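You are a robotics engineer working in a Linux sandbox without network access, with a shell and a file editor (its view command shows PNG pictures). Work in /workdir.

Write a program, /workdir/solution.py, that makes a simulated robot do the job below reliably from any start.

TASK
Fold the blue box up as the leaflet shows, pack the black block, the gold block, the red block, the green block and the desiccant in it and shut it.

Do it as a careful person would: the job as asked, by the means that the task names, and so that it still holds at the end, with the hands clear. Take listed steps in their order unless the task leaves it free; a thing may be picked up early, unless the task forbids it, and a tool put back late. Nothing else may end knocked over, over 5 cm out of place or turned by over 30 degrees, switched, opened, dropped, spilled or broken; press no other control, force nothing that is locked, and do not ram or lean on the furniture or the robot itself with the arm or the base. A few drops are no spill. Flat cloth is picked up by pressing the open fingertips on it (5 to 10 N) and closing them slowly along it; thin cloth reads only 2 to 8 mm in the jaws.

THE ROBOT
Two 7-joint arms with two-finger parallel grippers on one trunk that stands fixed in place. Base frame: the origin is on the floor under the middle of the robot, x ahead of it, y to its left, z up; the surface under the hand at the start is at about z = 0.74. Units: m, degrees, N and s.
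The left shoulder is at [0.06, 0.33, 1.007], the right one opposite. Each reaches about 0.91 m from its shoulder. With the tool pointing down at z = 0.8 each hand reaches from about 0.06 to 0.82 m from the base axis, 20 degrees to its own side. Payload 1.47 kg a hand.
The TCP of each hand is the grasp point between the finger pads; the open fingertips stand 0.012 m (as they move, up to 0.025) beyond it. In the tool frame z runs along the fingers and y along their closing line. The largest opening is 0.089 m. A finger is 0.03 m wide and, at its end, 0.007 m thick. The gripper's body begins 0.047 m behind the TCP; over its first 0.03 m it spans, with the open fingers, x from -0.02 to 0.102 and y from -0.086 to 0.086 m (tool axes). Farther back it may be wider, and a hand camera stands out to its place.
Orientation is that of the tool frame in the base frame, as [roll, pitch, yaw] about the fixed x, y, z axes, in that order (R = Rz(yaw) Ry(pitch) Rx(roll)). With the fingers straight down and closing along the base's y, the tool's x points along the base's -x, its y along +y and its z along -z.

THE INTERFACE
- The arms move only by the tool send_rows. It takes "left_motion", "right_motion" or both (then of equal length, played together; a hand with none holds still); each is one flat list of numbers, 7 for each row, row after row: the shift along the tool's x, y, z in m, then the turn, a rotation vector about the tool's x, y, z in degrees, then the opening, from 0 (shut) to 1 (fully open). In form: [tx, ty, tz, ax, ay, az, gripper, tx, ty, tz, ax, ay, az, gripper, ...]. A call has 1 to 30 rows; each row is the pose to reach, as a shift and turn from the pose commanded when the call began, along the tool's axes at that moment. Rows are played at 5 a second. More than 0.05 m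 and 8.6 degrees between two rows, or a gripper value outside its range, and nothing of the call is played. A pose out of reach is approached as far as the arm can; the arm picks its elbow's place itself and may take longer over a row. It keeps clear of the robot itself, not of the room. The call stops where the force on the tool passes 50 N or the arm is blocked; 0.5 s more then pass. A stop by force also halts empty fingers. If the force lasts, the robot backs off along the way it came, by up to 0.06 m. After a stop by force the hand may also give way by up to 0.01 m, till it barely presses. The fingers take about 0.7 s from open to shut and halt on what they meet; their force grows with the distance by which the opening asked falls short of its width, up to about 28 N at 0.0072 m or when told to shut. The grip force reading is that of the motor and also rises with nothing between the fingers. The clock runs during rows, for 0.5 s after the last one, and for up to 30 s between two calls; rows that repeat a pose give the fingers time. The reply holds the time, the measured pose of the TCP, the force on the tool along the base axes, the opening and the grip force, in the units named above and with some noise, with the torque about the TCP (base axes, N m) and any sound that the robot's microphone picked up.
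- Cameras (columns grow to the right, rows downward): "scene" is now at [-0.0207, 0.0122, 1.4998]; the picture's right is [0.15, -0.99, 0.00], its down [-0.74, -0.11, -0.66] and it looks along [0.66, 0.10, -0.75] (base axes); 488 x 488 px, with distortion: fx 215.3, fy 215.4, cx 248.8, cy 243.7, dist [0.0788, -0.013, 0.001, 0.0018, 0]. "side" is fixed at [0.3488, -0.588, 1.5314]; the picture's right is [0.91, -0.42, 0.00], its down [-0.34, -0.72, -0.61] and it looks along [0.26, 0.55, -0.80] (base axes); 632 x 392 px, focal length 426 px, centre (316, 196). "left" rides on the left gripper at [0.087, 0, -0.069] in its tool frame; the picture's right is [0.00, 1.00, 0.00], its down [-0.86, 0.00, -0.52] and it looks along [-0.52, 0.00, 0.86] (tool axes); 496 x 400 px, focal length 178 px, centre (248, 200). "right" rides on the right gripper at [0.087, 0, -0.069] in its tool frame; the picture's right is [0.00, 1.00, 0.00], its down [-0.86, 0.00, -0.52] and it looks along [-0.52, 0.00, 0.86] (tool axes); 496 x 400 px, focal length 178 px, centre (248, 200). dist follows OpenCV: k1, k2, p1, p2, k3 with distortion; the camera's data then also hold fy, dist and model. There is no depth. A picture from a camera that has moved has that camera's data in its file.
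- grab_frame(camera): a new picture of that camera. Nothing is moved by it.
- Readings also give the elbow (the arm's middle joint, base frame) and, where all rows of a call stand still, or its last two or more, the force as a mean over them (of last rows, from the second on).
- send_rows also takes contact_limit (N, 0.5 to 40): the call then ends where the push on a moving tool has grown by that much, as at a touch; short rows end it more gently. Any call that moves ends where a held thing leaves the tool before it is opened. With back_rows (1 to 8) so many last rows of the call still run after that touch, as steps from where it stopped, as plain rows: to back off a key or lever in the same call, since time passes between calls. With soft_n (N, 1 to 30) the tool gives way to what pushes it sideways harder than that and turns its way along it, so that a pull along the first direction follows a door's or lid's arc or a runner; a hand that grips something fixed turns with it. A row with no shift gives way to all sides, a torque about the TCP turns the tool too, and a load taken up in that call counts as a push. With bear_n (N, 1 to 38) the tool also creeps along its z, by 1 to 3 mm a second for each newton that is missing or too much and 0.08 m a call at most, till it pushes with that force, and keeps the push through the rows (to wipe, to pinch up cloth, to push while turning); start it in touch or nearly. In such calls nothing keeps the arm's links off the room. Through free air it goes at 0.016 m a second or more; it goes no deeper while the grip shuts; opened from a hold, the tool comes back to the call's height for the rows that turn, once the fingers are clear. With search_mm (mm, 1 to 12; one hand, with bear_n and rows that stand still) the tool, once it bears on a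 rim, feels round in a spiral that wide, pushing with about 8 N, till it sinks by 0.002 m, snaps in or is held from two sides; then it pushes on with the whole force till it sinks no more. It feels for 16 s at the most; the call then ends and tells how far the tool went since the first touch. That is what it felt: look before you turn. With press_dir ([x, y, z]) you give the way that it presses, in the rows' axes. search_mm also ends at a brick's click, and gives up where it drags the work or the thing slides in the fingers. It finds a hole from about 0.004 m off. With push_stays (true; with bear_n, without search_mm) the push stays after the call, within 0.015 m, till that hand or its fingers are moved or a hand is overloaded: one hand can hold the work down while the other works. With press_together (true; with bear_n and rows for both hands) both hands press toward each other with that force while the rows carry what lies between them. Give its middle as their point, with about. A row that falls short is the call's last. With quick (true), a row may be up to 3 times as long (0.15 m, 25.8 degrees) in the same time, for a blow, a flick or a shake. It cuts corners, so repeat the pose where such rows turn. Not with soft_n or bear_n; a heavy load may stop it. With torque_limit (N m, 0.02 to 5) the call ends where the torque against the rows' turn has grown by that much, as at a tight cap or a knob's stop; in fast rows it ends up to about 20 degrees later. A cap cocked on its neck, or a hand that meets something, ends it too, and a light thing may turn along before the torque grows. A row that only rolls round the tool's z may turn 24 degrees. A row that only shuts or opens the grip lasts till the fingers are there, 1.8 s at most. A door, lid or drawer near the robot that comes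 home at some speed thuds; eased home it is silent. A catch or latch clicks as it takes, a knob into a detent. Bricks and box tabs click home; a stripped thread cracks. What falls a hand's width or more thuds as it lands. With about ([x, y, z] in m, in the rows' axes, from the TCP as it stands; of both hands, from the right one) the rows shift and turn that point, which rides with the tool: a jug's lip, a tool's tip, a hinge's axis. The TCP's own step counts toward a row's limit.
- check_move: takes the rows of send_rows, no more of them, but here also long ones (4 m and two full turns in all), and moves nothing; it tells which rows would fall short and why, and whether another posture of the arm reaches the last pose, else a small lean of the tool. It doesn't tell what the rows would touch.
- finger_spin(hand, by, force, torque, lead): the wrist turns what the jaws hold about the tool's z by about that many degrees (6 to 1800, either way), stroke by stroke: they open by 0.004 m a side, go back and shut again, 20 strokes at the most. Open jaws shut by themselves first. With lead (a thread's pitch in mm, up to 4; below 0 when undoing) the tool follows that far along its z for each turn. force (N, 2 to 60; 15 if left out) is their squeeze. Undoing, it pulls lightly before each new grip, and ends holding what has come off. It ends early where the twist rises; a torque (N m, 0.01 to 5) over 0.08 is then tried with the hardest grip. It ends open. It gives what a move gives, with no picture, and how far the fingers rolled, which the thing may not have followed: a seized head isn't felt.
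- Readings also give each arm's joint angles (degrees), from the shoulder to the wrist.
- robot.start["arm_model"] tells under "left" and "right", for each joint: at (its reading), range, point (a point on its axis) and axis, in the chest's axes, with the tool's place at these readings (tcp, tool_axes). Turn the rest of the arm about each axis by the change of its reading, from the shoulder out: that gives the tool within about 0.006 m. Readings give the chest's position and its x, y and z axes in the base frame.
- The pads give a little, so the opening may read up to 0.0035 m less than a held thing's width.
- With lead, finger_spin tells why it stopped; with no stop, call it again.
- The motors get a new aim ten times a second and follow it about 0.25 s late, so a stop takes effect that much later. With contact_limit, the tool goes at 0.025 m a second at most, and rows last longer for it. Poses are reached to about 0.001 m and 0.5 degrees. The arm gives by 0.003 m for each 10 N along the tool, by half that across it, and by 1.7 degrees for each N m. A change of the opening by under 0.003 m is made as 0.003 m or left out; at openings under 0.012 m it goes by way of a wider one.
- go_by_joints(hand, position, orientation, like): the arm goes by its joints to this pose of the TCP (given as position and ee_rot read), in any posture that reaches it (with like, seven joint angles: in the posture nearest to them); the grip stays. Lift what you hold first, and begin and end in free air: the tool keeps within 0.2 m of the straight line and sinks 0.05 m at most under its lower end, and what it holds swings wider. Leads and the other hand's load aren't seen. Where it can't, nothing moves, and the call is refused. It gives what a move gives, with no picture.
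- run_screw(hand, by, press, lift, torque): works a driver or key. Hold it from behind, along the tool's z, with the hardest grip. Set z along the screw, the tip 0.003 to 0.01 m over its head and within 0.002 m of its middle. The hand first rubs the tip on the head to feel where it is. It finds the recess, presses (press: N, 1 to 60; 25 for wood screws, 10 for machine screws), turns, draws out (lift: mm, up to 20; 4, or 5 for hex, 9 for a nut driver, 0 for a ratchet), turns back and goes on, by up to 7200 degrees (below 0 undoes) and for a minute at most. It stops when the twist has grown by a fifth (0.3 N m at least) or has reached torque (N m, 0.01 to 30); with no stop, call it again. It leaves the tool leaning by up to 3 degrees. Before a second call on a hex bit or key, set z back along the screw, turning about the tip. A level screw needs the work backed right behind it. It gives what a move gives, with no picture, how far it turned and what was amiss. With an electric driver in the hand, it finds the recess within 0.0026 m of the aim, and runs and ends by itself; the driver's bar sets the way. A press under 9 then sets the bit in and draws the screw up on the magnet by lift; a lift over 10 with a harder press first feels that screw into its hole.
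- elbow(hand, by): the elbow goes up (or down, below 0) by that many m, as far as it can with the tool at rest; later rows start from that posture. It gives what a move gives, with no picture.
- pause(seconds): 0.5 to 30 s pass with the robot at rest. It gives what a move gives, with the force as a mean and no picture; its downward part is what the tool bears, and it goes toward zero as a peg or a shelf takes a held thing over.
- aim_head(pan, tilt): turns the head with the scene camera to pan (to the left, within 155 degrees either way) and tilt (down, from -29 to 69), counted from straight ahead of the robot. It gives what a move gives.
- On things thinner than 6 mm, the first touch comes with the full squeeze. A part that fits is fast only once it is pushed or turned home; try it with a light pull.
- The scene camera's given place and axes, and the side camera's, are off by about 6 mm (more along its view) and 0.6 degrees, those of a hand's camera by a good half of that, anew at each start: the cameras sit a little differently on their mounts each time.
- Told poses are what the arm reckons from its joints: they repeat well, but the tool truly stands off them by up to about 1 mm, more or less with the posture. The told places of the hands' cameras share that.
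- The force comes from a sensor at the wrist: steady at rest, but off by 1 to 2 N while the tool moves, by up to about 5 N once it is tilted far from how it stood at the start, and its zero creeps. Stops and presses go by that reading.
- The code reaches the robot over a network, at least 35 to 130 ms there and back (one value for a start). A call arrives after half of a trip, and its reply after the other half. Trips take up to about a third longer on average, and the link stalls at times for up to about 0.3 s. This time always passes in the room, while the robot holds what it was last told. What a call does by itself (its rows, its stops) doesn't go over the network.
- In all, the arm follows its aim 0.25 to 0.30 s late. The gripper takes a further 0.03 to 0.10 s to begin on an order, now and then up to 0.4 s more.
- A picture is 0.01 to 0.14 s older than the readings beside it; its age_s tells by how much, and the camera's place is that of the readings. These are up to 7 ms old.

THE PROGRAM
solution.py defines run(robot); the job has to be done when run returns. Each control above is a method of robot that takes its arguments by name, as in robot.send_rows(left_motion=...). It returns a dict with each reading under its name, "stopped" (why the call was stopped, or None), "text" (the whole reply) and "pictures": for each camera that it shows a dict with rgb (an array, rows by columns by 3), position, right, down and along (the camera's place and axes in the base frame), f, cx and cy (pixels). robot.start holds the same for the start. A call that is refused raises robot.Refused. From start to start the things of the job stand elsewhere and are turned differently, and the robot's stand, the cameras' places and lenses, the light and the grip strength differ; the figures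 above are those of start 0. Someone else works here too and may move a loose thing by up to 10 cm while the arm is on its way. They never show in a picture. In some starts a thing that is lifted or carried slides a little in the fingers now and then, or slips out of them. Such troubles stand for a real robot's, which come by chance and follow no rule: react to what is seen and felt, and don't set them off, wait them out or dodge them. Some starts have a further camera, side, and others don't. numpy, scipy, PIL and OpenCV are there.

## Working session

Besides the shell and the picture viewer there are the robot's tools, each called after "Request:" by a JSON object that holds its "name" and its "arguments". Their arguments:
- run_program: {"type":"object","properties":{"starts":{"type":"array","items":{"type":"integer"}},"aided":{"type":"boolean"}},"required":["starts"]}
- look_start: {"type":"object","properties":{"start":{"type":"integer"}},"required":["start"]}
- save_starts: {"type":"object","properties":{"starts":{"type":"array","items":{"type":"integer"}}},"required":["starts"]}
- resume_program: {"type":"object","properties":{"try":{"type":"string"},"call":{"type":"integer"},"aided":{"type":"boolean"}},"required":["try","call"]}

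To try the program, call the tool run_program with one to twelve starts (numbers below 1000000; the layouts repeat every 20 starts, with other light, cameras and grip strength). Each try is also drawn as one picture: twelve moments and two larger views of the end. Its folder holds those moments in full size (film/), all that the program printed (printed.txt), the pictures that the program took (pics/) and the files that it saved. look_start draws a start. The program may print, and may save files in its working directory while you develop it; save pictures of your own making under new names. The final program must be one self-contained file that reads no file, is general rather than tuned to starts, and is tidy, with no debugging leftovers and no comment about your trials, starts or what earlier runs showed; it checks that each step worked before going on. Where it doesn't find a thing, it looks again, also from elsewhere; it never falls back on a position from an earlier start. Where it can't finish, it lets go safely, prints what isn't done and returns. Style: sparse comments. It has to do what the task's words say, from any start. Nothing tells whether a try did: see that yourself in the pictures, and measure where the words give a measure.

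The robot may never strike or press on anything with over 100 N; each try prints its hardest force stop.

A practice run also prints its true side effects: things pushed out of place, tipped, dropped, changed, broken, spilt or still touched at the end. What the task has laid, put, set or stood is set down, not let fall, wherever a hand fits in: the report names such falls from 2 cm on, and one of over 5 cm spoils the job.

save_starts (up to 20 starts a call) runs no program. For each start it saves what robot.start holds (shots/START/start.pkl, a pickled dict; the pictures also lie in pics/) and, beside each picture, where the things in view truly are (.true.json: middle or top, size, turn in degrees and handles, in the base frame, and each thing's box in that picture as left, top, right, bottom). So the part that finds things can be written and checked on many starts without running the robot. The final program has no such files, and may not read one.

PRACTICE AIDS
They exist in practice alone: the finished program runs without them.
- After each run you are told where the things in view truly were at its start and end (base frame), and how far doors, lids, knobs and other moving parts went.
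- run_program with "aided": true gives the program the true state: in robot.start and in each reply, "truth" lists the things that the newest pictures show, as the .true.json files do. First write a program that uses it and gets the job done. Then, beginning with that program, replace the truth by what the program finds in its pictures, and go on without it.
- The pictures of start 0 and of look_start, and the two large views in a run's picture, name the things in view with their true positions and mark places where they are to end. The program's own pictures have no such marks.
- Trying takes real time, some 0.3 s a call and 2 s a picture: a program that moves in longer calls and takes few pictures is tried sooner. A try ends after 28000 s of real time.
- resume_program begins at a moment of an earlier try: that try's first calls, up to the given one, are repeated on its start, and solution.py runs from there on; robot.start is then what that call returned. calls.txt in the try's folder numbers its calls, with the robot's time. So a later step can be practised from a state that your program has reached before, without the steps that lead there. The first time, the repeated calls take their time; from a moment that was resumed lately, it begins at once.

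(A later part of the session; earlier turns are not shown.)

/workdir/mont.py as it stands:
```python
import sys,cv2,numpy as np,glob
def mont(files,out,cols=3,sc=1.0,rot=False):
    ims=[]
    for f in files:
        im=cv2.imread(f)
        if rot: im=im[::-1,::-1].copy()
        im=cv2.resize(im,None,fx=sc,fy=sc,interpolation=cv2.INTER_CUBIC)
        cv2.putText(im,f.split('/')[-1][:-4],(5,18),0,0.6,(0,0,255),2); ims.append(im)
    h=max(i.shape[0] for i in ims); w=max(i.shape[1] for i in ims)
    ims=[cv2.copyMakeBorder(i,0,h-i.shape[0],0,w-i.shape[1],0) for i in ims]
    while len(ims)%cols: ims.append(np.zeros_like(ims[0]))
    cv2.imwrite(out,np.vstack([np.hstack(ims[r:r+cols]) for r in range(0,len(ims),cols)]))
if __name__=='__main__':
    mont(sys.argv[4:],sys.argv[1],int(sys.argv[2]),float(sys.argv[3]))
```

View /workdir/v/a.png

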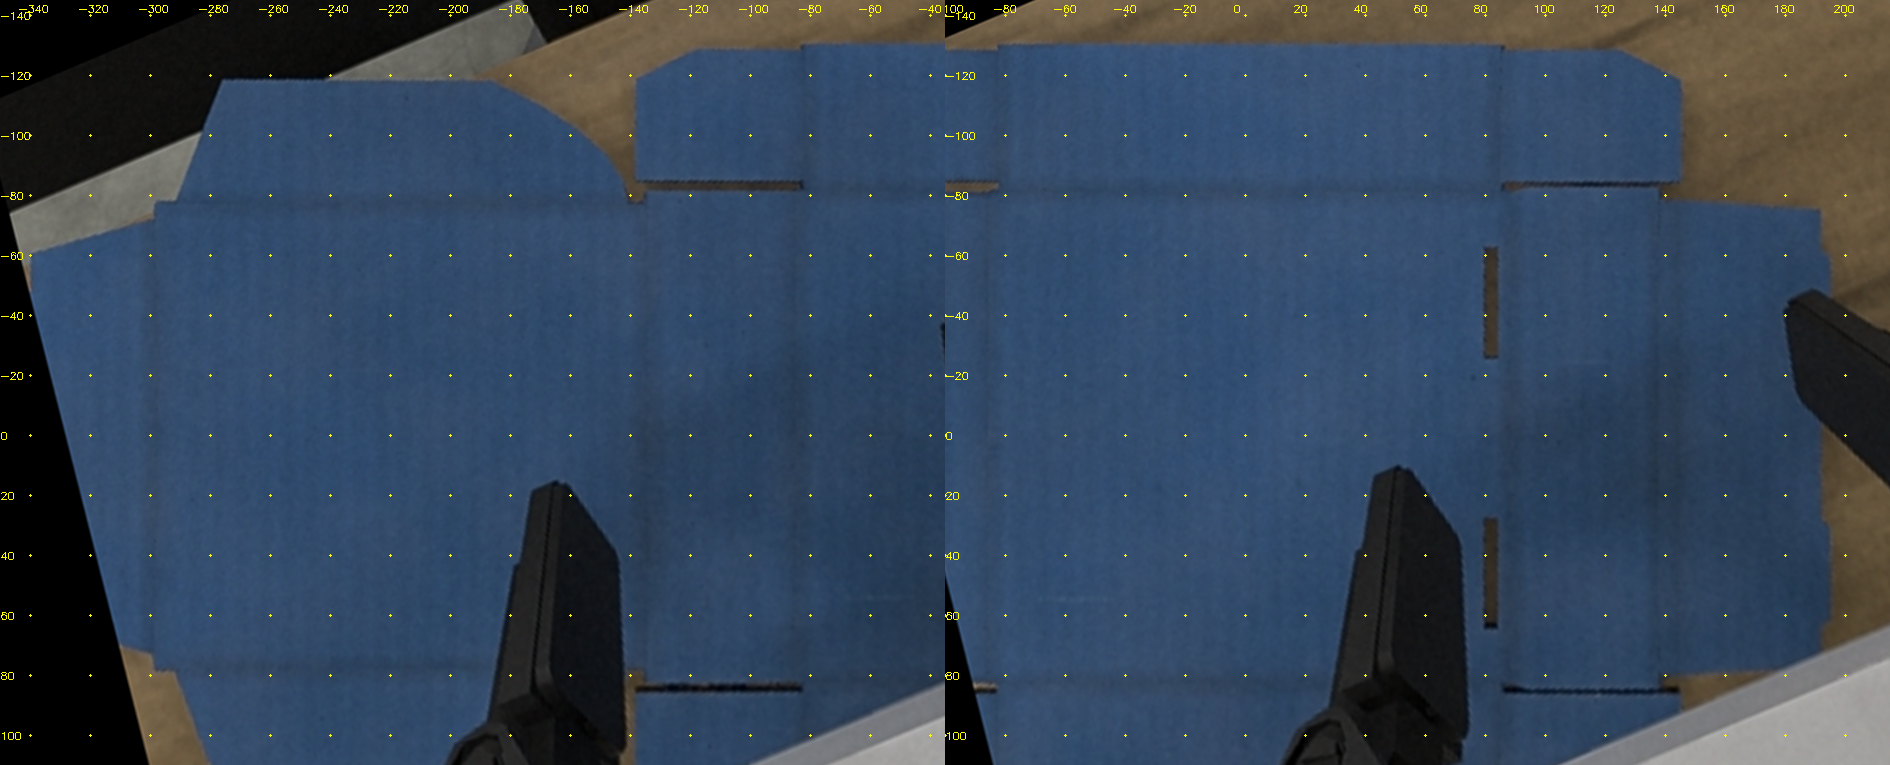

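```bash
cd /workdir; python3 -c "import mujoco; print(mujoco.__version__)"; cat > lib0.py <<'EOF'
import numpy as np, cv2
from scipy.spatial.transform import Rotation as Rot

def rot(axis, deg):
    return Rot.from_euler(axis, deg, degrees=True).as_matrix()

def tool(cam, lean=0.0, toward=0.0):
    """Fingers down, camera side at azimuth cam, wrist leaning by lean toward azimuth toward."""
    k = rot('z', toward)
    return k @ rot('y', lean) @ k.T @ rot('z', cam) @ np.diag([1., -1, -1])

def tiplen(g):
    return 12+ 13*(1-g**2)

class Bot:
    def __init__(s, robot):
        s.r = robot; s.o = robot.start; s.cmd = {}; s.g = {}
        s.O = np.zeros(3); s.F = np.eye(3); s.T = {}
        for h in ('left', 'right'):
            s.sync(h); s.g[h] = min(1, s.o[h+'_width']/0.0887)
        s.note(s.o)
    def note(s, o):
        for t in o.get('truth') or []: s.T[t['name'].replace('blue box ', '')] = dict(t, t=o.get('time'))
    def meas(s, h):
        return np.array(s.o[h+'_position'])*1000, Rot.from_euler('xyz', s.o[h+'_ee_rot'], degrees=True).as_matrix()
    def sync(s, h): s.cmd[h] = s.meas(h)
    def frame_truth(s):
        b = s.T['blue box']; s.O = np.array([b['centre'][0], b['centre'][1], 0.74])*1000
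        if 'inside' in s.T and s.T['inside']['t']==b['t']:
            pass
        s.F = rot('z', b['yaw']-180)
    def local(s, h, cmd=False):
        p, R = s.cmd[h] if cmd else s.meas(h)
        return s.F.T @ (p-s.O), s.F.T @ R
    def tip(s, h, cmd=False):
        p, R = s.local(h, cmd); return p + R[:, 2]*tiplen(s.g[h])
    def force(s, h): return s.F.T @ np.array(s.o[h+'_ft_force'])
    def move(s, step=40., turn=8., **kw):
        """left=/right= lists of (tip, R, g) in the local frame."""
        ways = {h: kw.pop(h) for h in ('left', 'right') if h in kw}
        W = {}
        for h, w in ways.items():
            if isinstance(w, tuple): w = [w]
            p, R = s.local(h, True); cur = (p+R[:, 2]*tiplen(s.g[h]), R, s.g[h]); W[h] = [cur]
            for q in w:
                q = tuple(q)+(None,)*(3-len(q))
                cur = tuple(c if a is None else a for a, c in zip(q, cur)); cur = (np.array(cur[0], float),)+cur[1:]
                W[h].append(cur)
        m = max(len(w) for w in W.values())
        for w in W.values(): w += [w[-1]]*(m-len(w))
        seq = {h: [] for h in W}
        for i in range(1, m):
            n = 1
            for w in W.values():
                a, b = w[i-1], w[i]
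                n = max(n, np.linalg.norm(b[0]-a[0])/step, np.degrees(Rot.from_matrix(a[1].T@b[1]).magnitude())/turn, abs(b[2]-a[2])/0.25)
            n = int(np.ceil(n-1e-6))
            for h, w in W.items():
                a, b = w[i-1], w[i]; rv = Rot.from_matrix(a[1].T@b[1]).as_rotvec()
                for k in range(1, n+1):
                    t = k/n; R = a[1] @ Rot.from_rotvec(rv*t).as_matrix(); g = a[2]+(b[2]-a[2])*t
                    p = a[0]+(b[0]-a[0])*t - R[:, 2]*tiplen(g)
                    seq[h].append((s.O+s.F@p, s.F@R, g))
        N = len(next(iter(seq.values())))
        for i in range(0, N, 20):
            args = {}
            for h in seq:
                p0, R0 = s.cmd[h]; rows = []
                for p, R, g in seq[h][i:i+20]:
                    rows += [*(R0.T@(p-p0)/1000), *Rot.from_matrix(R0.T@R).as_rotvec(degrees=True), np.clip(g, 0, 1)]
                args[h+'_motion'] = [float(x) for x in rows]
            s.o = s.r.send_rows(**args, **kw); s.note(s.o)
            odd = [l for l in s.o['text'].split('\n') if not l.startswith(('time', 'left_', 'right_', 'chest', 'head', 'left joints', 'right joints'))]
            if odd: print('   !!', s.o['time'], odd)
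            for h in seq:
                p, R, g = seq[h][min(i+19, N-1)]; s.cmd[h] = (p, R); s.g[h] = g
                if s.o['stopped'] or kw.get('bear_n') or kw.get('soft_n') or any('reach' in l or 'short' in l for l in odd): s.sync(h)
            if s.o['stopped']: return False
        return True
    def show(s, tag, names=()):
        f = lambda a: '['+' '.join('%.1f' % x for x in a)+']'
        t = '%6.1f %-10s' % (s.o['time'], tag)
        for h in ('left', 'right'):
            t += ' %s %s e%s F%s w%.1f' % (h[0], f(s.tip(h)), f(s.tip(h)-s.tip(h, True)), f(s.force(h)), s.o[h+'_width']*1000)
        print(t)
        if names is None: return
        A = {n.replace('right ', 'N').replace('left ', 'F').replace(' ',''): v['now'] for n, v in s.T.items() if 'now' in v and v['t'] == s.o['time']}
        b = s.T.get('blue box')
        if b: print('          ', ' '.join('%s=%.0f' % a for a in sorted(A.items()) if abs(a[1]) > 0.5), '| box', f(s.F.T@(np.array(b['centre'])*1000-s.O)), b['yaw'], b.get('tilt'), '' if b['t'] == s.o['time'] else '(old)')
    def snap(s, *cams):
        for c in cams: s.r.grab_frame(camera=c)
EOF
cat > st.py <<'EOF'

def run(robot):
    B = Bot(robot); B.frame_truth(); B.show('start')
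    B.move(left=((0, 60, 150), tool(180), 0), right=((-100, -200, 150), tool(180), 0)); B.show('up')
    B.move(left=((0, 60, 100), tool(300, 10, 90)), right=((-100, -200, 100), tool(90)))
    B.move(left=((0, 60, 100), tool(60, 10, 90)), right=((-100, -200, 100), tool(0)))
    B.move(left=((0, 60, 30), tool(90, 10, 90)), right=((-100, -200, 30), tool(-90))); B.show('over')
    for g in (0, 0.25, 0.5, 0.75, 1):
        B.move(right=((0, -210, 15), None, g)); B.show('g', None)
        B.move(right=((0, -210, -5),), contact_limit=3, step=2); B.show('touch', None)
        print(g, B.local('right')[0], B.o['stopped'])
        p = B.tip('right', True)
        B.move(right=(p+(0, 0, -2),)); B.show('-2', None)
        print(g, B.local('right')[0])
        B.move(right=((0, -210, 15),)); B.show('back', None)
    B.snap('scene', 'side', 'left', 'right')
    print(B.o['text'])
EOF
cat lib0.py st.py > solution.py
```

```text
3.10.0
```

Request:
{"name": "run_program", "arguments": {"starts": [10], "aided": true}}

```text
start 10: the program ran to its end; ended at 37 s after 28 calls; force stops 0; side effects: none; picture: runs/004_start10/film.png
truly, at the start (base frame, m): blue box middle [0.46, 0.015, 0.741], turned 169.0 degrees; black block middle [0.695, 0.24, 0.758], turned -84.0 degrees; blue box inside top [0.46, 0.013, 0.743], turned 169.0 degrees; gold block middle [0.617, 0.202, 0.758], turned 144.0 degrees; red block middle [0.639, -0.275, 0.758], turned 136.0 degrees; green block middle [0.642, -0.09, 0.758], turned -64.0 degrees; desiccant middle [0.627, 0.078, 0.754], turned 75.0 degrees; blue box lid middle [0.419, -0.199, 0.741], turned to 0.0 degrees (shut 90.0, open 0.0); blue box back wall middle [0.439, -0.094, 0.741], turned to -0.0 degrees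 (shut 90.0, open 0.0); blue box left lid wing middle [0.513, -0.22, 0.741], turned to 0.0 degrees (shut 90.0, open 0.0); blue box right lid wing middle [0.324, -0.184, 0.741], turned to 0.0 degrees (shut 90.0, open 0.0); blue box right front ear middle [0.377, 0.145, 0.741], turned to -0.0 degrees (shut 90.0, open 0.0); blue box inner wall middle [0.492, 0.178, 0.741], turned to 0.0 degrees (shut 90.0, open 0.0); blue box wall top middle [0.487, 0.151, 0.741], turned to -0.0 degrees (shut 90.0, open 0.0); blue box lid flap middle [0.4, -0.298, 0.741], turned to 0.0 degrees (shut 90.0, open 0.0); blue box front wall middle [0.481, 0.124, 0.741], turned to -0.0 degrees (shut 90.0, open 0.0)
truly, at the end (base frame, m): blue box middle [0.461, 0.015, 0.741], turned 169.0 degrees; black block middle [0.695, 0.24, 0.758], turned -84.0 degrees; blue box inside top [0.46, 0.013, 0.743], turned 169.0 degrees; gold block middle [0.617, 0.202, 0.758], turned 144.0 degrees; red block middle [0.639, -0.275, 0.758], turned 136.0 degrees; green block middle [0.642, -0.09, 0.758], turned -64.0 degrees; desiccant middle [0.627, 0.078, 0.754], turned 75.0 degrees; blue box lid middle [0.42, -0.198, 0.741], turned to 0.0 degrees (shut 90.0, open 0.0); blue box front wall middle [0.482, 0.124, 0.742], turned to 0.0 degrees (shut 90.0, open 0.0); blue box wall top middle [0.487, 0.152, 0.742], turned to 0.0 degrees (shut 90.0, open 0.0); blue box right lid wing middle [0.325, -0.184, 0.742], turned to 0.0 degrees (shut 90.0, open 0.0); blue box left lid wing middle [0.513, -0.22, 0.742], turned to 0.0 degrees (shut 90.0, open 0.0); blue box back wall middle [0.44, -0.094, 0.741], turned to -0.0 degrees (shut 90.0, open 0.0); blue box lid flap middle [0.401, -0.298, 0.742], turned to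 0.0 degrees (shut 90.0, open 0.0); blue box inner wall middle [0.492, 0.179, 0.742], turned to 0.0 degrees (shut 90.0, open 0.0); blue box right front ear middle [0.378, 0.145, 0.742], turned to 0.0 degrees (shut 90.0, open 0.0)
truly, parts that move: blue box lid turns from 90 (shut) to 0 (open) degrees: 0 at the start, 0 to 0 on the way, 0 at the end; blue box back wall turns from 90 (shut) to 0 (open) degrees: -0 at the start, -0 to -0 on the way, -0 at the end; blue box left lid wing turns from 90 (shut) to 0 (open) degrees: 0 at the start, 0 to 0 on the way, 0 at the end; blue box right lid wing turns from 90 (shut) to 0 (open) degrees: 0 at the start, 0 to 0 on the way, 0 at the end; blue box right front ear turns from 90 (shut) to 0 (open) degrees: -0 at the start, -0 to -0 on the way, 0 at the end; blue box inner wall turns from 90 (shut) to 0 (open) degrees: 0 at the start, 0 to 0 on the way, 0 at the end; blue box wall top turns from 90 (shut) to 0 (open) degrees: -0 at the start, -0 to -0 on the way, 0 at the end; blue box lid flap turns from 90 (shut) to 0 (open) degrees: 0 at the start, 0 to 0 on the way, 0 at the end
 by as much as was asked; the commanded pose now lies on the row's line, as far along as the tool got"]
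  29.8 touch      l [0.2 60.3 30.3] e[0.2 0.3 0.3] F[-0.4 0.3 0.1] w0.0 r [0.0 -209.8 4.8] e[0.0 0.0 0.0] F[-0.2 0.1 1.0] w66.7
0.75 [ 4.15657097e-02 -2.09847560e+02  2.25000000e+01] stopped in row 8 (right hand): the force on the tool changed by as much as was asked; the commanded pose now lies on the row's line, as far along as the tool got
  30.6 -2         l [0.2 60.3 30.3] e[0.2 0.3 0.3] F[-0.1 0.3 0.0] w0.0 r [0.3 -209.9 4.5] e[0.2 -0.0 1.7] F[-1.1 -0.6 4.7] w67.2
0.75 [   0.25697205 -209.90756052   22.2       ]
  31.4 back       l [0.2 60.3 30.3] e[0.2 0.3 0.3] F[-0.4 0.2 0.2] w0.0 r [-0.8 -210.3 14.8] e[-0.8 -0.3 -0.2] F[-0.5 0.3 -0.2] w66.7
  32.8 g          l [0.2 60.3 30.3] e[0.2 0.3 0.3] F[-0.2 0.3 -0.2] w0.0 r [0.1 -210.0 14.9] e[0.1 -0.0 -0.1] F[0.2 0.4 0.1] w88.8
   !! 35.0 ["stopped in row 8 (right hand): the force on the tool changed by as much as was asked; the commanded pose now lies on the row's line, as far along as the tool got"]
  35.0 touch      l [0.2 60.3 30.3] e[0.2 0.3 0.3] F[-0.2 0.3 0.0] w0.0 r [0.1 -210.2 3.4] e[0.0 0.0 0.0] F[-0.1 -0.1 0.3] w88.8
1 [ 1.17889308e-01 -2.10240210e+02  1.54000000e+01] stopped in row 8 (right hand): the force on the tool changed by as much as was asked; the commanded pose now lies on the row's line, as far along as the tool got
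  35.8 -2         l [0.2 60.3 30.3] e[0.2 0.3 0.3] F[-0.2 0.3 -0.1] w0.0 r [0.3 -210.1 3.2] e[0.2 0.2 1.8] F[-1.4 -1.1 4.8] w89.2
1 [   0.29513384 -210.10388596   15.2       ]
  36.6 back       l [0.3 60.3 30.3] e[0.3 0.3 0.3] F[0.0 0.3 0.2] w0.0 r [-0.9 -210.4 15.0] e[-0.9 -0.4 0.0] F[0.2 -0.3 -0.3] w88.8
time: 36.6
left_position: [0.4726, 0.0784, 0.7949]
left_ee_rot: [179.9, 10.0, 79.1]
left_ft_force: [0.1, 0.3, 0.2]
left_moment: [-0.05, 0.02, 0.0]
left_width: 0.0
left_gripper_force: 22.3
left_joint angles: [58.2, 19.5, -29.8, 126.9, 32.6, 37.1, 82.8]
left_elbow: [0.156, 0.2239, 1.2682]
right_position: [0.419, -0.1914, 0.767]
right_ee_rot: [-180.0, 0.0, -101.0]
right_ft_force: [0.1, -0.3, -0.3]
right_moment: [0.04, 0.03, -0.01]
right_width: 0.0888
right_gripper_force: 0.0
right_joint angles: [20.6, 7.9, 0.5, 146.7, -0.1, 25.4, 122.1]
right_elbow: [0.1459, -0.2969, 1.2901]
right joints allow a turn about the tool's z of: [50.0, -340.0]
chest position: [-0.0001, -0.0001, 1.0067]
chest axes: [[1.0, 0.0, 0.0], [0.0, 1.0, 0.0], [0.0, 0.0, 1.0]]
head pan, tilt: [-2.3, 50.5]
```

```bash
cd /workdir; cut -c1-150 runs/004_start10/printed.txt | grep -v '!!' | head -32; python3 mont.py v/a.png 2 1.3 $(ls runs/004_start10/pics/*.png | tail -4)
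```

```text
   0.0 start      l [-65.9 157.5 295.2] e[0.0 0.0 0.0] F[0.0 0.0 0.0] w88.8 r [5.1 -195.9 278.6] e[0.0 0.0 0.0] F[0.0 0.0 0.0] w88.8
            | box [0.0 0.0 1.0] 169.0 0 
   1.7 up         l [-0.4 60.1 149.4] e[-0.4 0.1 -0.6] F[0.1 0.4 0.0] w0.0 r [-99.6 -200.5 149.8] e[0.4 -0.5 -0.2] F[0.2 -0.1 -0.1] w0.0
            | box [0.0 0.0 1.0] 169.0 0 
  12.1 over       l [0.4 60.4 30.3] e[0.4 0.4 0.3] F[-0.1 0.6 0.8] w0.0 r [-100.0 -200.1 30.2] e[-0.0 -0.1 0.2] F[0.1 0.0 0.1] w0.0
            | box [0.0 0.0 1.0] 169.0 0 
  13.5 g          l [0.4 60.3 30.3] e[0.4 0.3 0.3] F[0.0 0.4 0.2] w0.0 r [-0.0 -211.1 14.6] e[-0.0 -1.1 -0.4] F[0.2 0.0 0.2] w0.0
  15.8 touch      l [0.2 60.3 30.3] e[0.2 0.3 0.3] F[-0.2 0.4 0.2] w0.0 r [-0.0 -210.7 2.4] e[0.0 0.0 0.0] F[0.1 -0.3 0.4] w0.0
0 [-2.11253073e-03 -2.10671023e+02  2.74000000e+01] stopped in row 9 (right hand): the force on the tool changed by as much as was asked; the commande
  16.6 -2         l [0.2 60.3 30.3] e[0.2 0.3 0.3] F[0.1 0.3 0.2] w0.0 r [-0.0 -210.7 2.2] e[-0.0 0.0 1.8] F[-1.4 -1.2 4.8] w0.0
0 [-2.11253073e-03 -2.10671023e+02  2.72000000e+01]
  17.4 back       l [0.3 60.3 30.3] e[0.3 0.3 0.3] F[-0.1 0.1 0.2] w0.0 r [-0.5 -209.7 14.5] e[-0.5 0.3 -0.5] F[0.3 -0.3 0.0] w0.0
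  18.8 g          l [0.2 60.3 30.3] e[0.2 0.3 0.3] F[-0.3 0.4 0.2] w0.0 r [-0.1 -209.7 14.5] e[-0.1 0.3 -0.5] F[0.2 0.0 0.4] w22.1
  20.8 touch      l [0.2 60.3 30.3] e[0.2 0.3 0.3] F[-0.3 0.3 0.4] w0.0 r [0.2 -209.6 4.1] e[0.0 0.0 0.0] F[-0.3 -0.2 0.3] w22.1
0.25 [ 1.99729347e-01 -2.09613072e+02  2.83000000e+01] stopped in row 7 (right hand): the force on the tool changed by as much as was asked; the comma
  21.6 -2         l [0.2 60.3 30.3] e[0.2 0.3 0.3] F[-0.1 0.4 0.3] w0.0 r [0.4 -209.5 4.0] e[0.2 0.1 1.9] F[-1.3 -1.1 4.3] w22.1
0.25 [   0.37697388 -209.47674785   28.2       ]
  22.4 back       l [0.3 60.3 30.3] e[0.3 0.3 0.3] F[-0.2 0.2 0.2] w0.0 r [-0.5 -209.9 14.6] e[-0.5 0.1 -0.4] F[-0.0 0.1 0.1] w22.1
  23.2 g          l [0.2 60.3 30.3] e[0.2 0.3 0.3] F[-0.1 0.3 0.3] w0.0 r [-0.2 -210.1 15.2] e[-0.2 -0.1 0.2] F[0.1 0.3 -0.3] w43.9
  25.3 touch      l [0.2 60.3 30.3] e[0.2 0.3 0.3] F[0.0 0.3 0.3] w0.0 r [-0.0 -210.1 5.1] e[0.0 0.0 0.0] F[-0.2 0.2 0.6] w43.9
0.5 [-1.84352096e-02 -2.10062966e+02  2.68000000e+01] stopped in row 8 (right hand): the force on the tool changed by as much as was asked; the comman
  26.1 -2         l [0.2 60.3 30.3] e[0.2 0.3 0.3] F[-0.1 0.1 0.4] w0.0 r [0.3 -210.0 4.8] e[0.3 0.1 1.8] F[-0.9 -1.0 4.2] w43.9
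0.5 [   0.27605295 -210.00572324   26.6       ]
  26.9 back       l [0.2 60.3 30.3] e[0.2 0.3 0.3] F[-0.2 0.3 0.1] w0.0 r [-0.4 -210.1 14.6] e[-0.4 -0.1 -0.4] F[0.0 -0.1 -0.4] w43.9
  27.7 g          l [0.3 60.3 30.3] e[0.3 0.3 0.3] F[-0.2 0.3 0.2] w0.0 r [-0.0 -210.1 14.6] e[-0.0 -0.1 -0.4] F[0.3 0.4 -0.2] w66.7
  29.8 touch      l [0.2 60.3 30.3] e[0.2 0.3 0.3] F[-0.4 0.3 0.1] w0.0 r [0.0 -209.8 4.8] e[0.0 0.0 0.0] F[-0.2 0.1 1.0] w66.7
0.75 [ 4.15657097e-02 -2.09847560e+02  2.25000000e+01] stopped in row 8 (right hand): the force on the tool changed by as much as was asked; the comma
  30.6 -2         l [0.2 60.3 30.3] e[0.2 0.3 0.3] F[-0.1 0.3 0.0] w0.0 r [0.3 -209.9 4.5] e[0.2 -0.0 1.7] F[-1.1 -0.6 4.7] w67.2
0.75 [   0.25697205 -209.90756052   22.2       ]
  31.4 back       l [0.2 60.3 30.3] e[0.2 0.3 0.3] F[-0.4 0.2 0.2] w0.0 r [-0.8 -210.3 14.8] e[-0.8 -0.3 -0.2] F[-0.5 0.3 -0.2] w66.7
  32.8 g          l [0.2 60.3 30.3] e[0.2 0.3 0.3] F[-0.2 0.3 -0.2] w0.0 r [0.1 -210.0 14.9] e[0.1 -0.0 -0.1] F[0.2 0.4 0.1] w88.8
  35.0 touch      l [0.2 60.3 30.3] e[0.2 0.3 0.3] F[-0.2 0.3 0.0] w0.0 r [0.1 -210.2 3.4] e[0.0 0.0 0.0] F[-0.1 -0.1 0.3] w88.8
```

View /workdir/v/a.png

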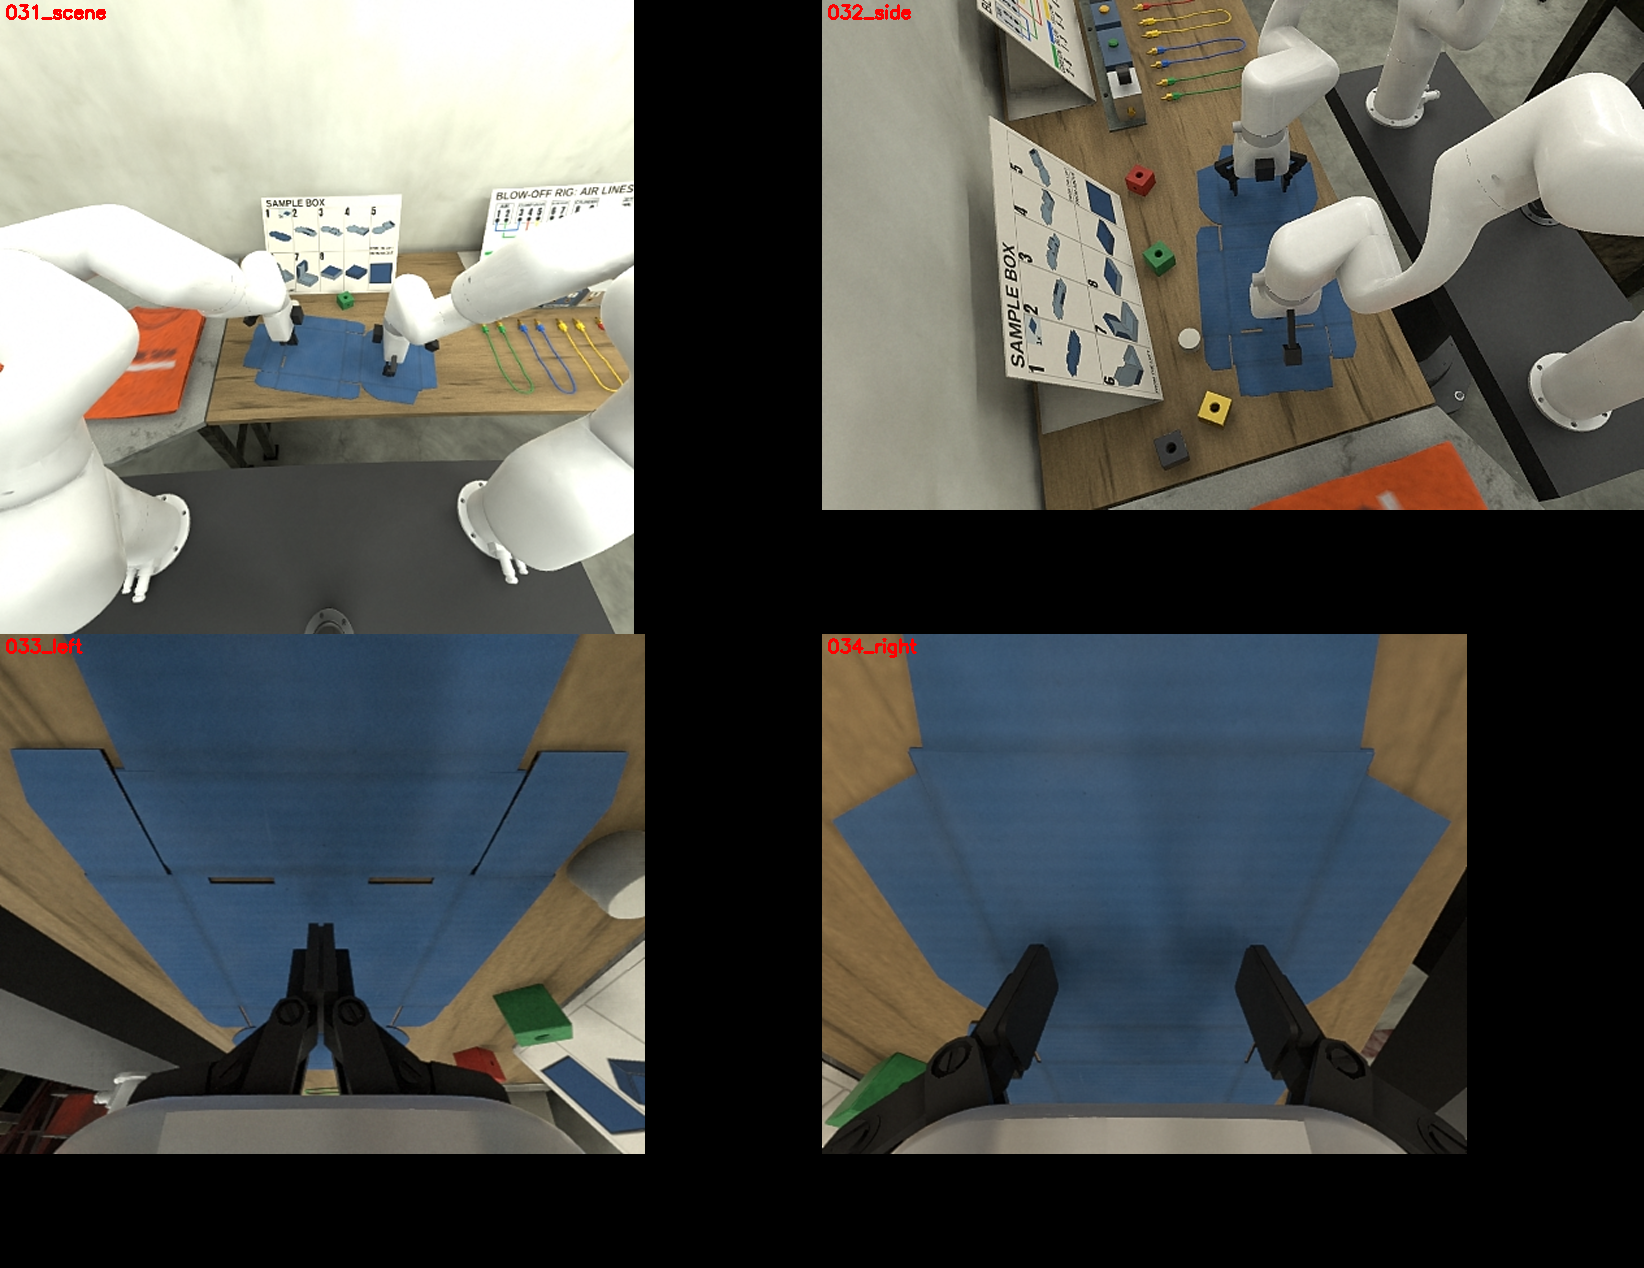

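```bash
cd /workdir; python3 - <<'EOF'
s=open('lib0.py').read()
s=s.replace("return 12+ 13*(1-g**2)","return np.sqrt(52.5**2-(44.4*g-9.7)**2)-27.4")
s=s.replace("if odd: print('   !!', s.o['time'], odd)","if odd: print('   !!', s.o['time'], [l[:60] if 'as much as was asked' in l else l for l in odd])")
open('lib0.py','w').write(s)
EOF
cat > st.py <<'EOF'

def arc(th, r, off=0):
    a = np.radians(th)
    return -81.5 - r*np.cos(a) - off*np.sin(a), 1.5 + r*np.sin(a) - off*np.cos(a)

def run(robot):
    B = Bot(robot); B.frame_truth(); B.show('start')
    B.move(left=((0, 60, 150), tool(180), 0), right=((-100, -200, 150), tool(180), 0))
    B.move(left=((0, 60, 100), tool(300, 10, 90)), right=((-100, -200, 100), tool(90)))
    B.move(left=((0, 60, 100), tool(60, 10, 90)), right=((-100, -200, 100), tool(0)))
    B.move(left=((30, 70, 15), tool(90, 15, 90)), right=((-145, -50, 15), tool(-90))); B.show('over')
    B.move(left=((30, 70, 2),), right=((-145, -50, 4),)); B.show('press')
    B.move(right=((-145, -50, -3),), contact_limit=2, step=2); B.show('table', None)
    z = B.tip('right')[2]+0.5
    B.move(right=((-145, -50, z),))
    B.move(right=((-130, -50, z),), contact_limit=2, step=2); B.show('edge')
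    u = B.tip('right')[0]+1.0
    B.move(right=((u, -50, z),)); B.show('edge')
    B.snap('right')
    for th in (4, 8, 15, 25, 35):
        a = np.radians(th)
        B.move(right=((u+48.5*(1-np.cos(a)), -50, z+48.5*np.sin(a)),), step=3); B.show('th%d' % th)
    B.snap('right', 'left')
    for uu in (-110, -100, -89):
        B.move(right=((uu, -50, 25),), step=5); B.show('push')
    B.snap('right', 'left')
    B.move(right=((-145, -50, 25),), step=10); B.show('rel')
    B.o = robot.pause(seconds=5); B.note(B.o); B.show('wait')
    B.snap('right', 'left', 'scene')
EOF
cat lib0.py st.py > solution.py
```

```text
(no output)
```

Request:
{"name": "run_program", "arguments": {"starts": [10], "aided": true}}

```text
start 10: the program ran to its end; ended at 35 s after 27 calls; force stops 0; side effects: sb box is still touched; picture: runs/005_start10/film.png
truly, at the start (base frame, m): blue box middle [0.46, 0.015, 0.741], turned 169.0 degrees; black block middle [0.695, 0.24, 0.758], turned -84.0 degrees; blue box inside top [0.46, 0.013, 0.743], turned 169.0 degrees; gold block middle [0.617, 0.202, 0.758], turned 144.0 degrees; red block middle [0.639, -0.275, 0.758], turned 136.0 degrees; green block middle [0.642, -0.09, 0.758], turned -64.0 degrees; desiccant middle [0.627, 0.078, 0.754], turned 75.0 degrees; blue box lid middle [0.419, -0.199, 0.741], turned to 0.0 degrees (shut 90.0, open 0.0); blue box back wall middle [0.439, -0.094, 0.741], turned to -0.0 degrees (shut 90.0, open 0.0); blue box left lid wing middle [0.513, -0.22, 0.741], turned to 0.0 degrees (shut 90.0, open 0.0); blue box right lid wing middle [0.324, -0.184, 0.741], turned to 0.0 degrees (shut 90.0, open 0.0); blue box right front ear middle [0.377, 0.145, 0.741], turned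 to -0.0 degrees (shut 90.0, open 0.0); blue box inner wall middle [0.492, 0.178, 0.741], turned to 0.0 degrees (shut 90.0, open 0.0); blue box wall top middle [0.487, 0.151, 0.741], turned to -0.0 degrees (shut 90.0, open 0.0); blue box lid flap middle [0.4, -0.298, 0.741], turned to 0.0 degrees (shut 90.0, open 0.0); blue box front wall middle [0.481, 0.124, 0.741], turned to -0.0 degrees (shut 90.0, open 0.0)
truly, at the end (base frame, m): blue box middle [0.465, 0.014, 0.742], turned 170.0 degrees; black block middle [0.695, 0.24, 0.758], turned -84.0 degrees; blue box inside top [0.464, 0.012, 0.743], turned 170.0 degrees; gold block middle [0.617, 0.202, 0.758], turned 144.0 degrees; red block middle [0.639, -0.275, 0.758], turned 136.0 degrees; green block middle [0.642, -0.09, 0.758], turned -64.0 degrees; desiccant middle [0.627, 0.078, 0.754], turned 75.0 degrees; blue box front wall middle [0.485, 0.123, 0.742], turned to 0.1 degrees (shut 90.0, open 0.0); blue box wall top middle [0.49, 0.151, 0.742], turned to -0.0 degrees (shut 90.0, open 0.0); blue box right side middle [0.36, 0.033, 0.742], turned to -0.0 degrees (shut 90.0, open 0.0); blue box right back ear middle [0.34, -0.076, 0.742], turned to 0.0 degrees (shut 90.0, open 0.0); blue box left front ear middle [0.589, 0.105, 0.742], turned to 0.1 degrees (shut 90.0, open 0.0); blue box inner wall middle [0.495, 0.178, 0.742], turned to -0.0 degrees (shut 90.0, open 0.0); blue box left side middle [0.569, -0.005, 0.742], turned to 0.0 degrees (shut 90.0, open 0.0); blue box right front ear middle [0.381, 0.144, 0.742], turned to 0.0 degrees (shut 90.0, open 0.0); blue box back wall middle [0.445, -0.096, 0.742], turned to -0.0 degrees (shut 90.0, open 0.0)
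truly, parts that move: blue box lid turns from 90 (shut) to 0 (open) degrees: 0 at the start, 0 to 0 on the way, 0 at the end; blue box back wall turns from 90 (shut) to 0 (open) degrees: -0 at the start, -0.1 to -0 on the way, -0 at the end; blue box left lid wing turns from 90 (shut) to 0 (open) degrees: 0 at the start, 0 to 0 on the way, 0 at the end; blue box right lid wing turns from 90 (shut) to 0 (open) degrees: 0 at the start, 0 to 0 on the way, 0 at the end; blue box right front ear turns from 90 (shut) to 0 (open) degrees: -0 at the start, -0 to -0 on the way, 0 at the end; blue box inner wall turns from 90 (shut) to 0 (open) degrees: 0 at the start, 0 to 0 on the way, -0 at the end; blue box wall top turns from 90 (shut) to 0 (open) degrees: -0 at the start, -0 to -0 on the way, -0 at the end; blue box lid flap turns from 90 (shut) to 0 (open) degrees: 0 at the start, 0 to 0 on the way, 0 at the end
[30.2 70.0 6.7] e[0.2 -0.0 4.7] F[-4.3 1.3 10.7] w0.0 r [-145.3 -50.2 3.8] e[-0.3 -0.2 -0.2] F[0.5 -0.1 -0.3] w0.0
            | box [1.0 0.2 2.0] 169.0 0 
   !! 14.3 ['stopped in row 4 (right hand): the force on the tool changed']
  14.3 table      l [30.3 70.1 6.9] e[0.3 0.1 4.9] F[-0.4 0.5 1.9] w0.0 r [-145.0 -50.1 0.3] e[0.0 0.0 0.0] F[0.4 0.1 0.0] w0.0
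   !! 17.3 ['stopped in row 8 (right hand): the force on the tool changed']
  17.3 edge       l [30.3 70.1 7.0] e[0.3 0.1 5.0] F[0.2 0.5 0.5] w0.0 r [-133.8 -50.0 0.3] e[0.0 0.0 0.0] F[0.2 0.1 -0.6] w0.0
            | box [5.1 -0.0 2.0] 170.0 0 
  18.1 edge       l [30.4 70.1 7.0] e[0.4 0.1 5.0] F[0.1 0.6 0.2] w0.0 r [-132.7 -49.7 1.3] e[0.0 0.3 0.5] F[0.3 0.1 -0.4] w0.0
            | box [5.1 -0.0 2.0] 170.0 0 
  19.2 th4        l [30.5 70.0 7.0] e[0.5 0.0 5.0] F[0.1 0.5 0.2] w0.0 r [-133.2 -50.0 4.5] e[-0.6 0.0 0.3] F[0.1 -0.1 -0.2] w0.0
            | box [5.1 -0.0 2.0] 170.0 0 
  20.2 th8        l [30.5 70.1 7.0] e[0.5 0.1 5.0] F[0.1 0.4 0.2] w0.0 r [-132.2 -49.8 8.1] e[0.1 0.2 0.6] F[0.6 0.2 -0.1] w0.0
            | box [5.1 -0.0 2.0] 170.0 0 
  21.2 th15       l [30.5 70.1 7.0] e[0.5 0.1 5.0] F[-0.0 0.7 0.3] w0.0 r [-131.4 -49.9 13.7] e[-0.3 0.1 0.3] F[-0.1 0.1 -0.1] w0.0
            | box [5.1 -0.0 2.0] 170.0 0 
  22.4 th25       l [30.5 70.1 7.0] e[0.5 0.1 5.0] F[0.1 0.4 0.2] w0.0 r [-128.2 -49.7 21.9] e[0.1 0.3 0.6] F[0.2 -0.2 -0.3] w0.0
            | box [5.1 -0.0 2.0] 170.0 0 
  23.6 th35       l [30.5 70.0 7.0] e[0.5 0.0 5.0] F[-0.1 0.3 0.1] w0.0 r [-124.5 -50.2 29.1] e[-0.5 -0.2 0.5] F[0.0 -0.1 -0.1] w0.0
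            | box [5.1 -0.0 2.0] 170.0 0 
  25.0 push       l [30.5 70.1 7.0] e[0.5 0.1 5.0] F[0.1 0.5 0.2] w0.0 r [-110.0 -50.0 25.7] e[0.0 0.0 0.7] F[0.1 0.4 0.0] w0.0
            | box [5.1 -0.0 2.0] 170.0 0 
  26.0 push       l [30.5 70.0 7.0] e[0.5 0.0 5.0] F[0.1 0.4 0.4] w0.0 r [-100.1 -49.7 25.4] e[-0.1 0.3 0.4] F[-0.2 0.2 -0.1] w0.0
            | box [5.1 -0.0 2.0] 170.0 0 
  27.2 push       l [30.5 70.1 7.0] e[0.5 0.1 5.0] F[-0.2 0.7 0.5] w0.0 r [-88.8 -50.6 25.4] e[0.2 -0.6 0.4] F[-0.2 0.2 -0.1] w0.0
            | box [5.1 -0.0 2.0] 170.0 0 
  29.1 rel        l [30.4 70.1 7.0] e[0.4 0.1 5.0] F[-0.1 0.5 0.2] w0.0 r [-145.4 -50.5 25.5] e[-0.4 -0.5 0.5] F[0.3 0.1 0.0] w0.0
            | box [5.1 -0.0 2.0] 170.0 0 
  34.7 wait       l [30.5 70.1 7.0] e[0.5 0.1 5.0] F[0.0 0.3 0.1] w0.0 r [-145.1 -50.6 25.5] e[-0.1 -0.6 0.5] F[0.2 0.2 0.1] w0.0
            | box [5.1 -0.0 2.0] 170.0 0
```

```bash
cd /workdir; d=$(ls -d runs/* | tail -1); cat $d/printed.txt; python3 mont.py v/a.png 4 0.9 $(ls $d/pics/*.png | grep -v /000)
```

```text
   0.0 start      l [-65.9 157.5 295.2] e[0.0 0.0 0.0] F[0.0 0.0 0.0] w88.8 r [5.1 -195.9 278.6] e[0.0 0.0 0.0] F[0.0 0.0 0.0] w88.8
            | box [0.0 0.0 1.0] 169.0 0 
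  12.0 over       l [29.4 69.9 15.0] e[-0.6 -0.1 0.0] F[-0.1 0.1 0.1] w0.0 r [-144.9 -49.8 14.4] e[0.1 0.2 -0.6] F[0.2 0.0 0.2] w0.0
            | box [0.0 0.0 1.0] 169.0 0 
  12.8 press      l [30.2 70.0 6.7] e[0.2 -0.0 4.7] F[-4.3 1.3 10.7] w0.0 r [-145.3 -50.2 3.8] e[-0.3 -0.2 -0.2] F[0.5 -0.1 -0.3] w0.0
            | box [1.0 0.2 2.0] 169.0 0 
   !! 14.3 ['stopped in row 4 (right hand): the force on the tool changed']
  14.3 table      l [30.3 70.1 6.9] e[0.3 0.1 4.9] F[-0.4 0.5 1.9] w0.0 r [-145.0 -50.1 0.3] e[0.0 0.0 0.0] F[0.4 0.1 0.0] w0.0
   !! 17.3 ['stopped in row 8 (right hand): the force on the tool changed']
  17.3 edge       l [30.3 70.1 7.0] e[0.3 0.1 5.0] F[0.2 0.5 0.5] w0.0 r [-133.8 -50.0 0.3] e[0.0 0.0 0.0] F[0.2 0.1 -0.6] w0.0
            | box [5.1 -0.0 2.0] 170.0 0 
  18.1 edge       l [30.4 70.1 7.0] e[0.4 0.1 5.0] F[0.1 0.6 0.2] w0.0 r [-132.7 -49.7 1.3] e[0.0 0.3 0.5] F[0.3 0.1 -0.4] w0.0
            | box [5.1 -0.0 2.0] 170.0 0 
  19.2 th4        l [30.5 70.0 7.0] e[0.5 0.0 5.0] F[0.1 0.5 0.2] w0.0 r [-133.2 -50.0 4.5] e[-0.6 0.0 0.3] F[0.1 -0.1 -0.2] w0.0
            | box [5.1 -0.0 2.0] 170.0 0 
  20.2 th8        l [30.5 70.1 7.0] e[0.5 0.1 5.0] F[0.1 0.4 0.2] w0.0 r [-132.2 -49.8 8.1] e[0.1 0.2 0.6] F[0.6 0.2 -0.1] w0.0
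            | box [5.1 -0.0 2.0] 170.0 0 
  21.2 th15       l [30.5 70.1 7.0] e[0.5 0.1 5.0] F[-0.0 0.7 0.3] w0.0 r [-131.4 -49.9 13.7] e[-0.3 0.1 0.3] F[-0.1 0.1 -0.1] w0.0
            | box [5.1 -0.0 2.0] 170.0 0 
  22.4 th25       l [30.5 70.1 7.0] e[0.5 0.1 5.0] F[0.1 0.4 0.2] w0.0 r [-128.2 -49.7 21.9] e[0.1 0.3 0.6] F[0.2 -0.2 -0.3] w0.0
            | box [5.1 -0.0 2.0] 170.0 0 
  23.6 th35       l [30.5 70.0 7.0] e[0.5 0.0 5.0] F[-0.1 0.3 0.1] w0.0 r [-124.5 -50.2 29.1] e[-0.5 -0.2 0.5] F[0.0 -0.1 -0.1] w0.0
            | box [5.1 -0.0 2.0] 170.0 0 
  25.0 push       l [30.5 70.1 7.0] e[0.5 0.1 5.0] F[0.1 0.5 0.2] w0.0 r [-110.0 -50.0 25.7] e[0.0 0.0 0.7] F[0.1 0.4 0.0] w0.0
            | box [5.1 -0.0 2.0] 170.0 0 
  26.0 push       l [30.5 70.0 7.0] e[0.5 0.0 5.0] F[0.1 0.4 0.4] w0.0 r [-100.1 -49.7 25.4] e[-0.1 0.3 0.4] F[-0.2 0.2 -0.1] w0.0
            | box [5.1 -0.0 2.0] 170.0 0 
  27.2 push       l [30.5 70.1 7.0] e[0.5 0.1 5.0] F[-0.2 0.7 0.5] w0.0 r [-88.8 -50.6 25.4] e[0.2 -0.6 0.4] F[-0.2 0.2 -0.1] w0.0
            | box [5.1 -0.0 2.0] 170.0 0 
  29.1 rel        l [30.4 70.1 7.0] e[0.4 0.1 5.0] F[-0.1 0.5 0.2] w0.0 r [-145.4 -50.5 25.5] e[-0.4 -0.5 0.5] F[0.3 0.1 0.0] w0.0
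            | box [5.1 -0.0 2.0] 170.0 0 
  34.7 wait       l [30.5 70.1 7.0] e[0.5 0.1 5.0] F[0.0 0.3 0.1] w0.0 r [-145.1 -50.6 25.5] e[-0.1 -0.6 0.5] F[0.2 0.2 0.1] w0.0
            | box [5.1 -0.0 2.0] 170.0 0 
```

View /workdir/v/a.png

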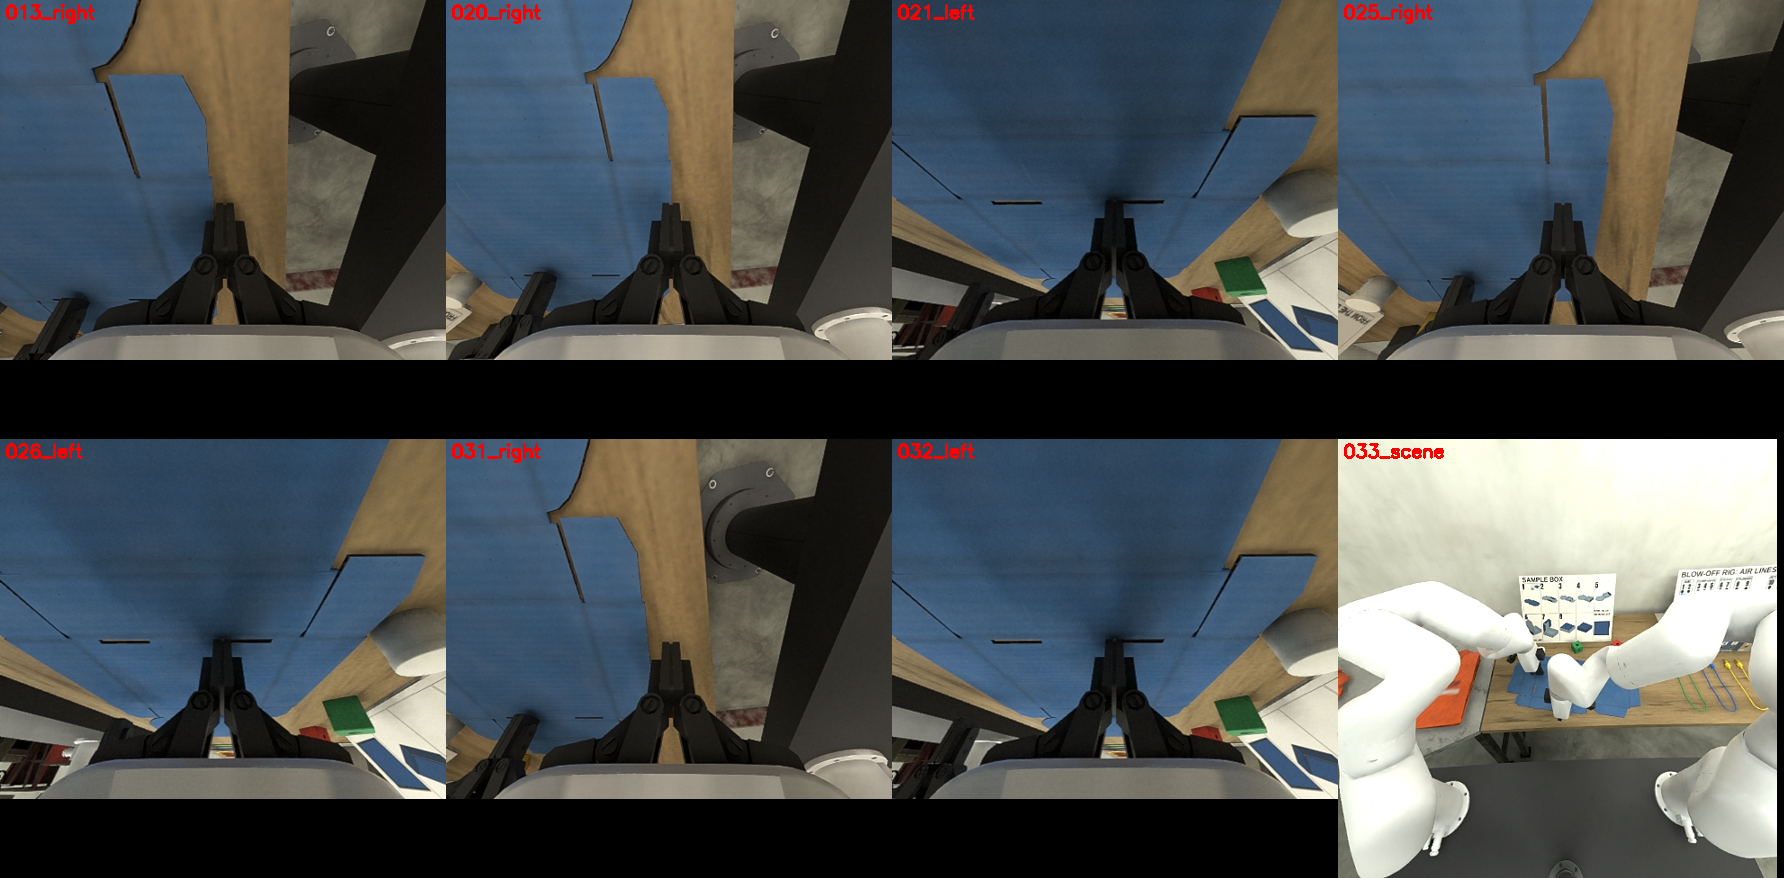

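```bash
cd /workdir; python3 - <<'EOF'
s=open('lib0.py').read()
s=s.replace("def rot(axis","_log = open('log.txt', 'w')\ndef print(*a): _log.write(' '.join(str(x) for x in a)+'\\n'); _log.flush()\n\ndef rot(axis",1)
s=s.replace("""        print(t)
        if names is None: return
""","""        if names is None: print(t); return
""").replace("if b: print('          ', ","if b: print(t, ")
s=s.replace("""        for h in ('left', 'right'):
            t += ' %s %s e%s F%s w%.1f' % (h[0], f(s.tip(h)), f(s.tip(h)-s.tip(h, True)), f(s.force(h)), s.o[h+'_width']*1000)""","""        for h in ('left', 'right'):
            t += ' %s%s F%s' % (h[0], f(s.tip(h)), f(s.force(h))) + (' w%.1f' % (s.o[h+'_width']*1000) if s.o[h+'_width'] > 0.0005 else '')""")
open('lib0.py','w').write(s)
s=open('st.py').read()
s=s.replace("    B.move(left=((30, 70, 2),), right=((-145, -50, 4),)); B.show('press')\n","    B.move(left=((30, 70, 8),), right=((-145, -50, 4),))\n    B.move(left=[(None,)]*8, bear_n=15, push_stays=True, press_dir=list(B.cmd['left'][1].T@[0,0,-1.])); B.show('press')\n")
s=s.replace("contact_limit=2, step=2); B.show('edge')","contact_limit=2, step=1); B.show('edge')").replace("[0]+1.0","[0]+1.5")
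open('st.py','w').write(s)
EOF
cat > last.sh <<'EOF'
#!/bin/bash
# usage: last.sh [cols] [scale]
d=$(ls -d runs/* | tail -1); echo $d; cat $d/log.txt 2>/dev/null || cat $d/*/log.txt; f=$(ls $d/pics/*.png | grep -v /000); [ -n "$f" ] && python3 mont.py v/a.png ${1:-4} ${2:-0.8} $f
EOF
chmod +x last.sh; cat lib0.py st.py > solution.py
```

```text
(no output)
```

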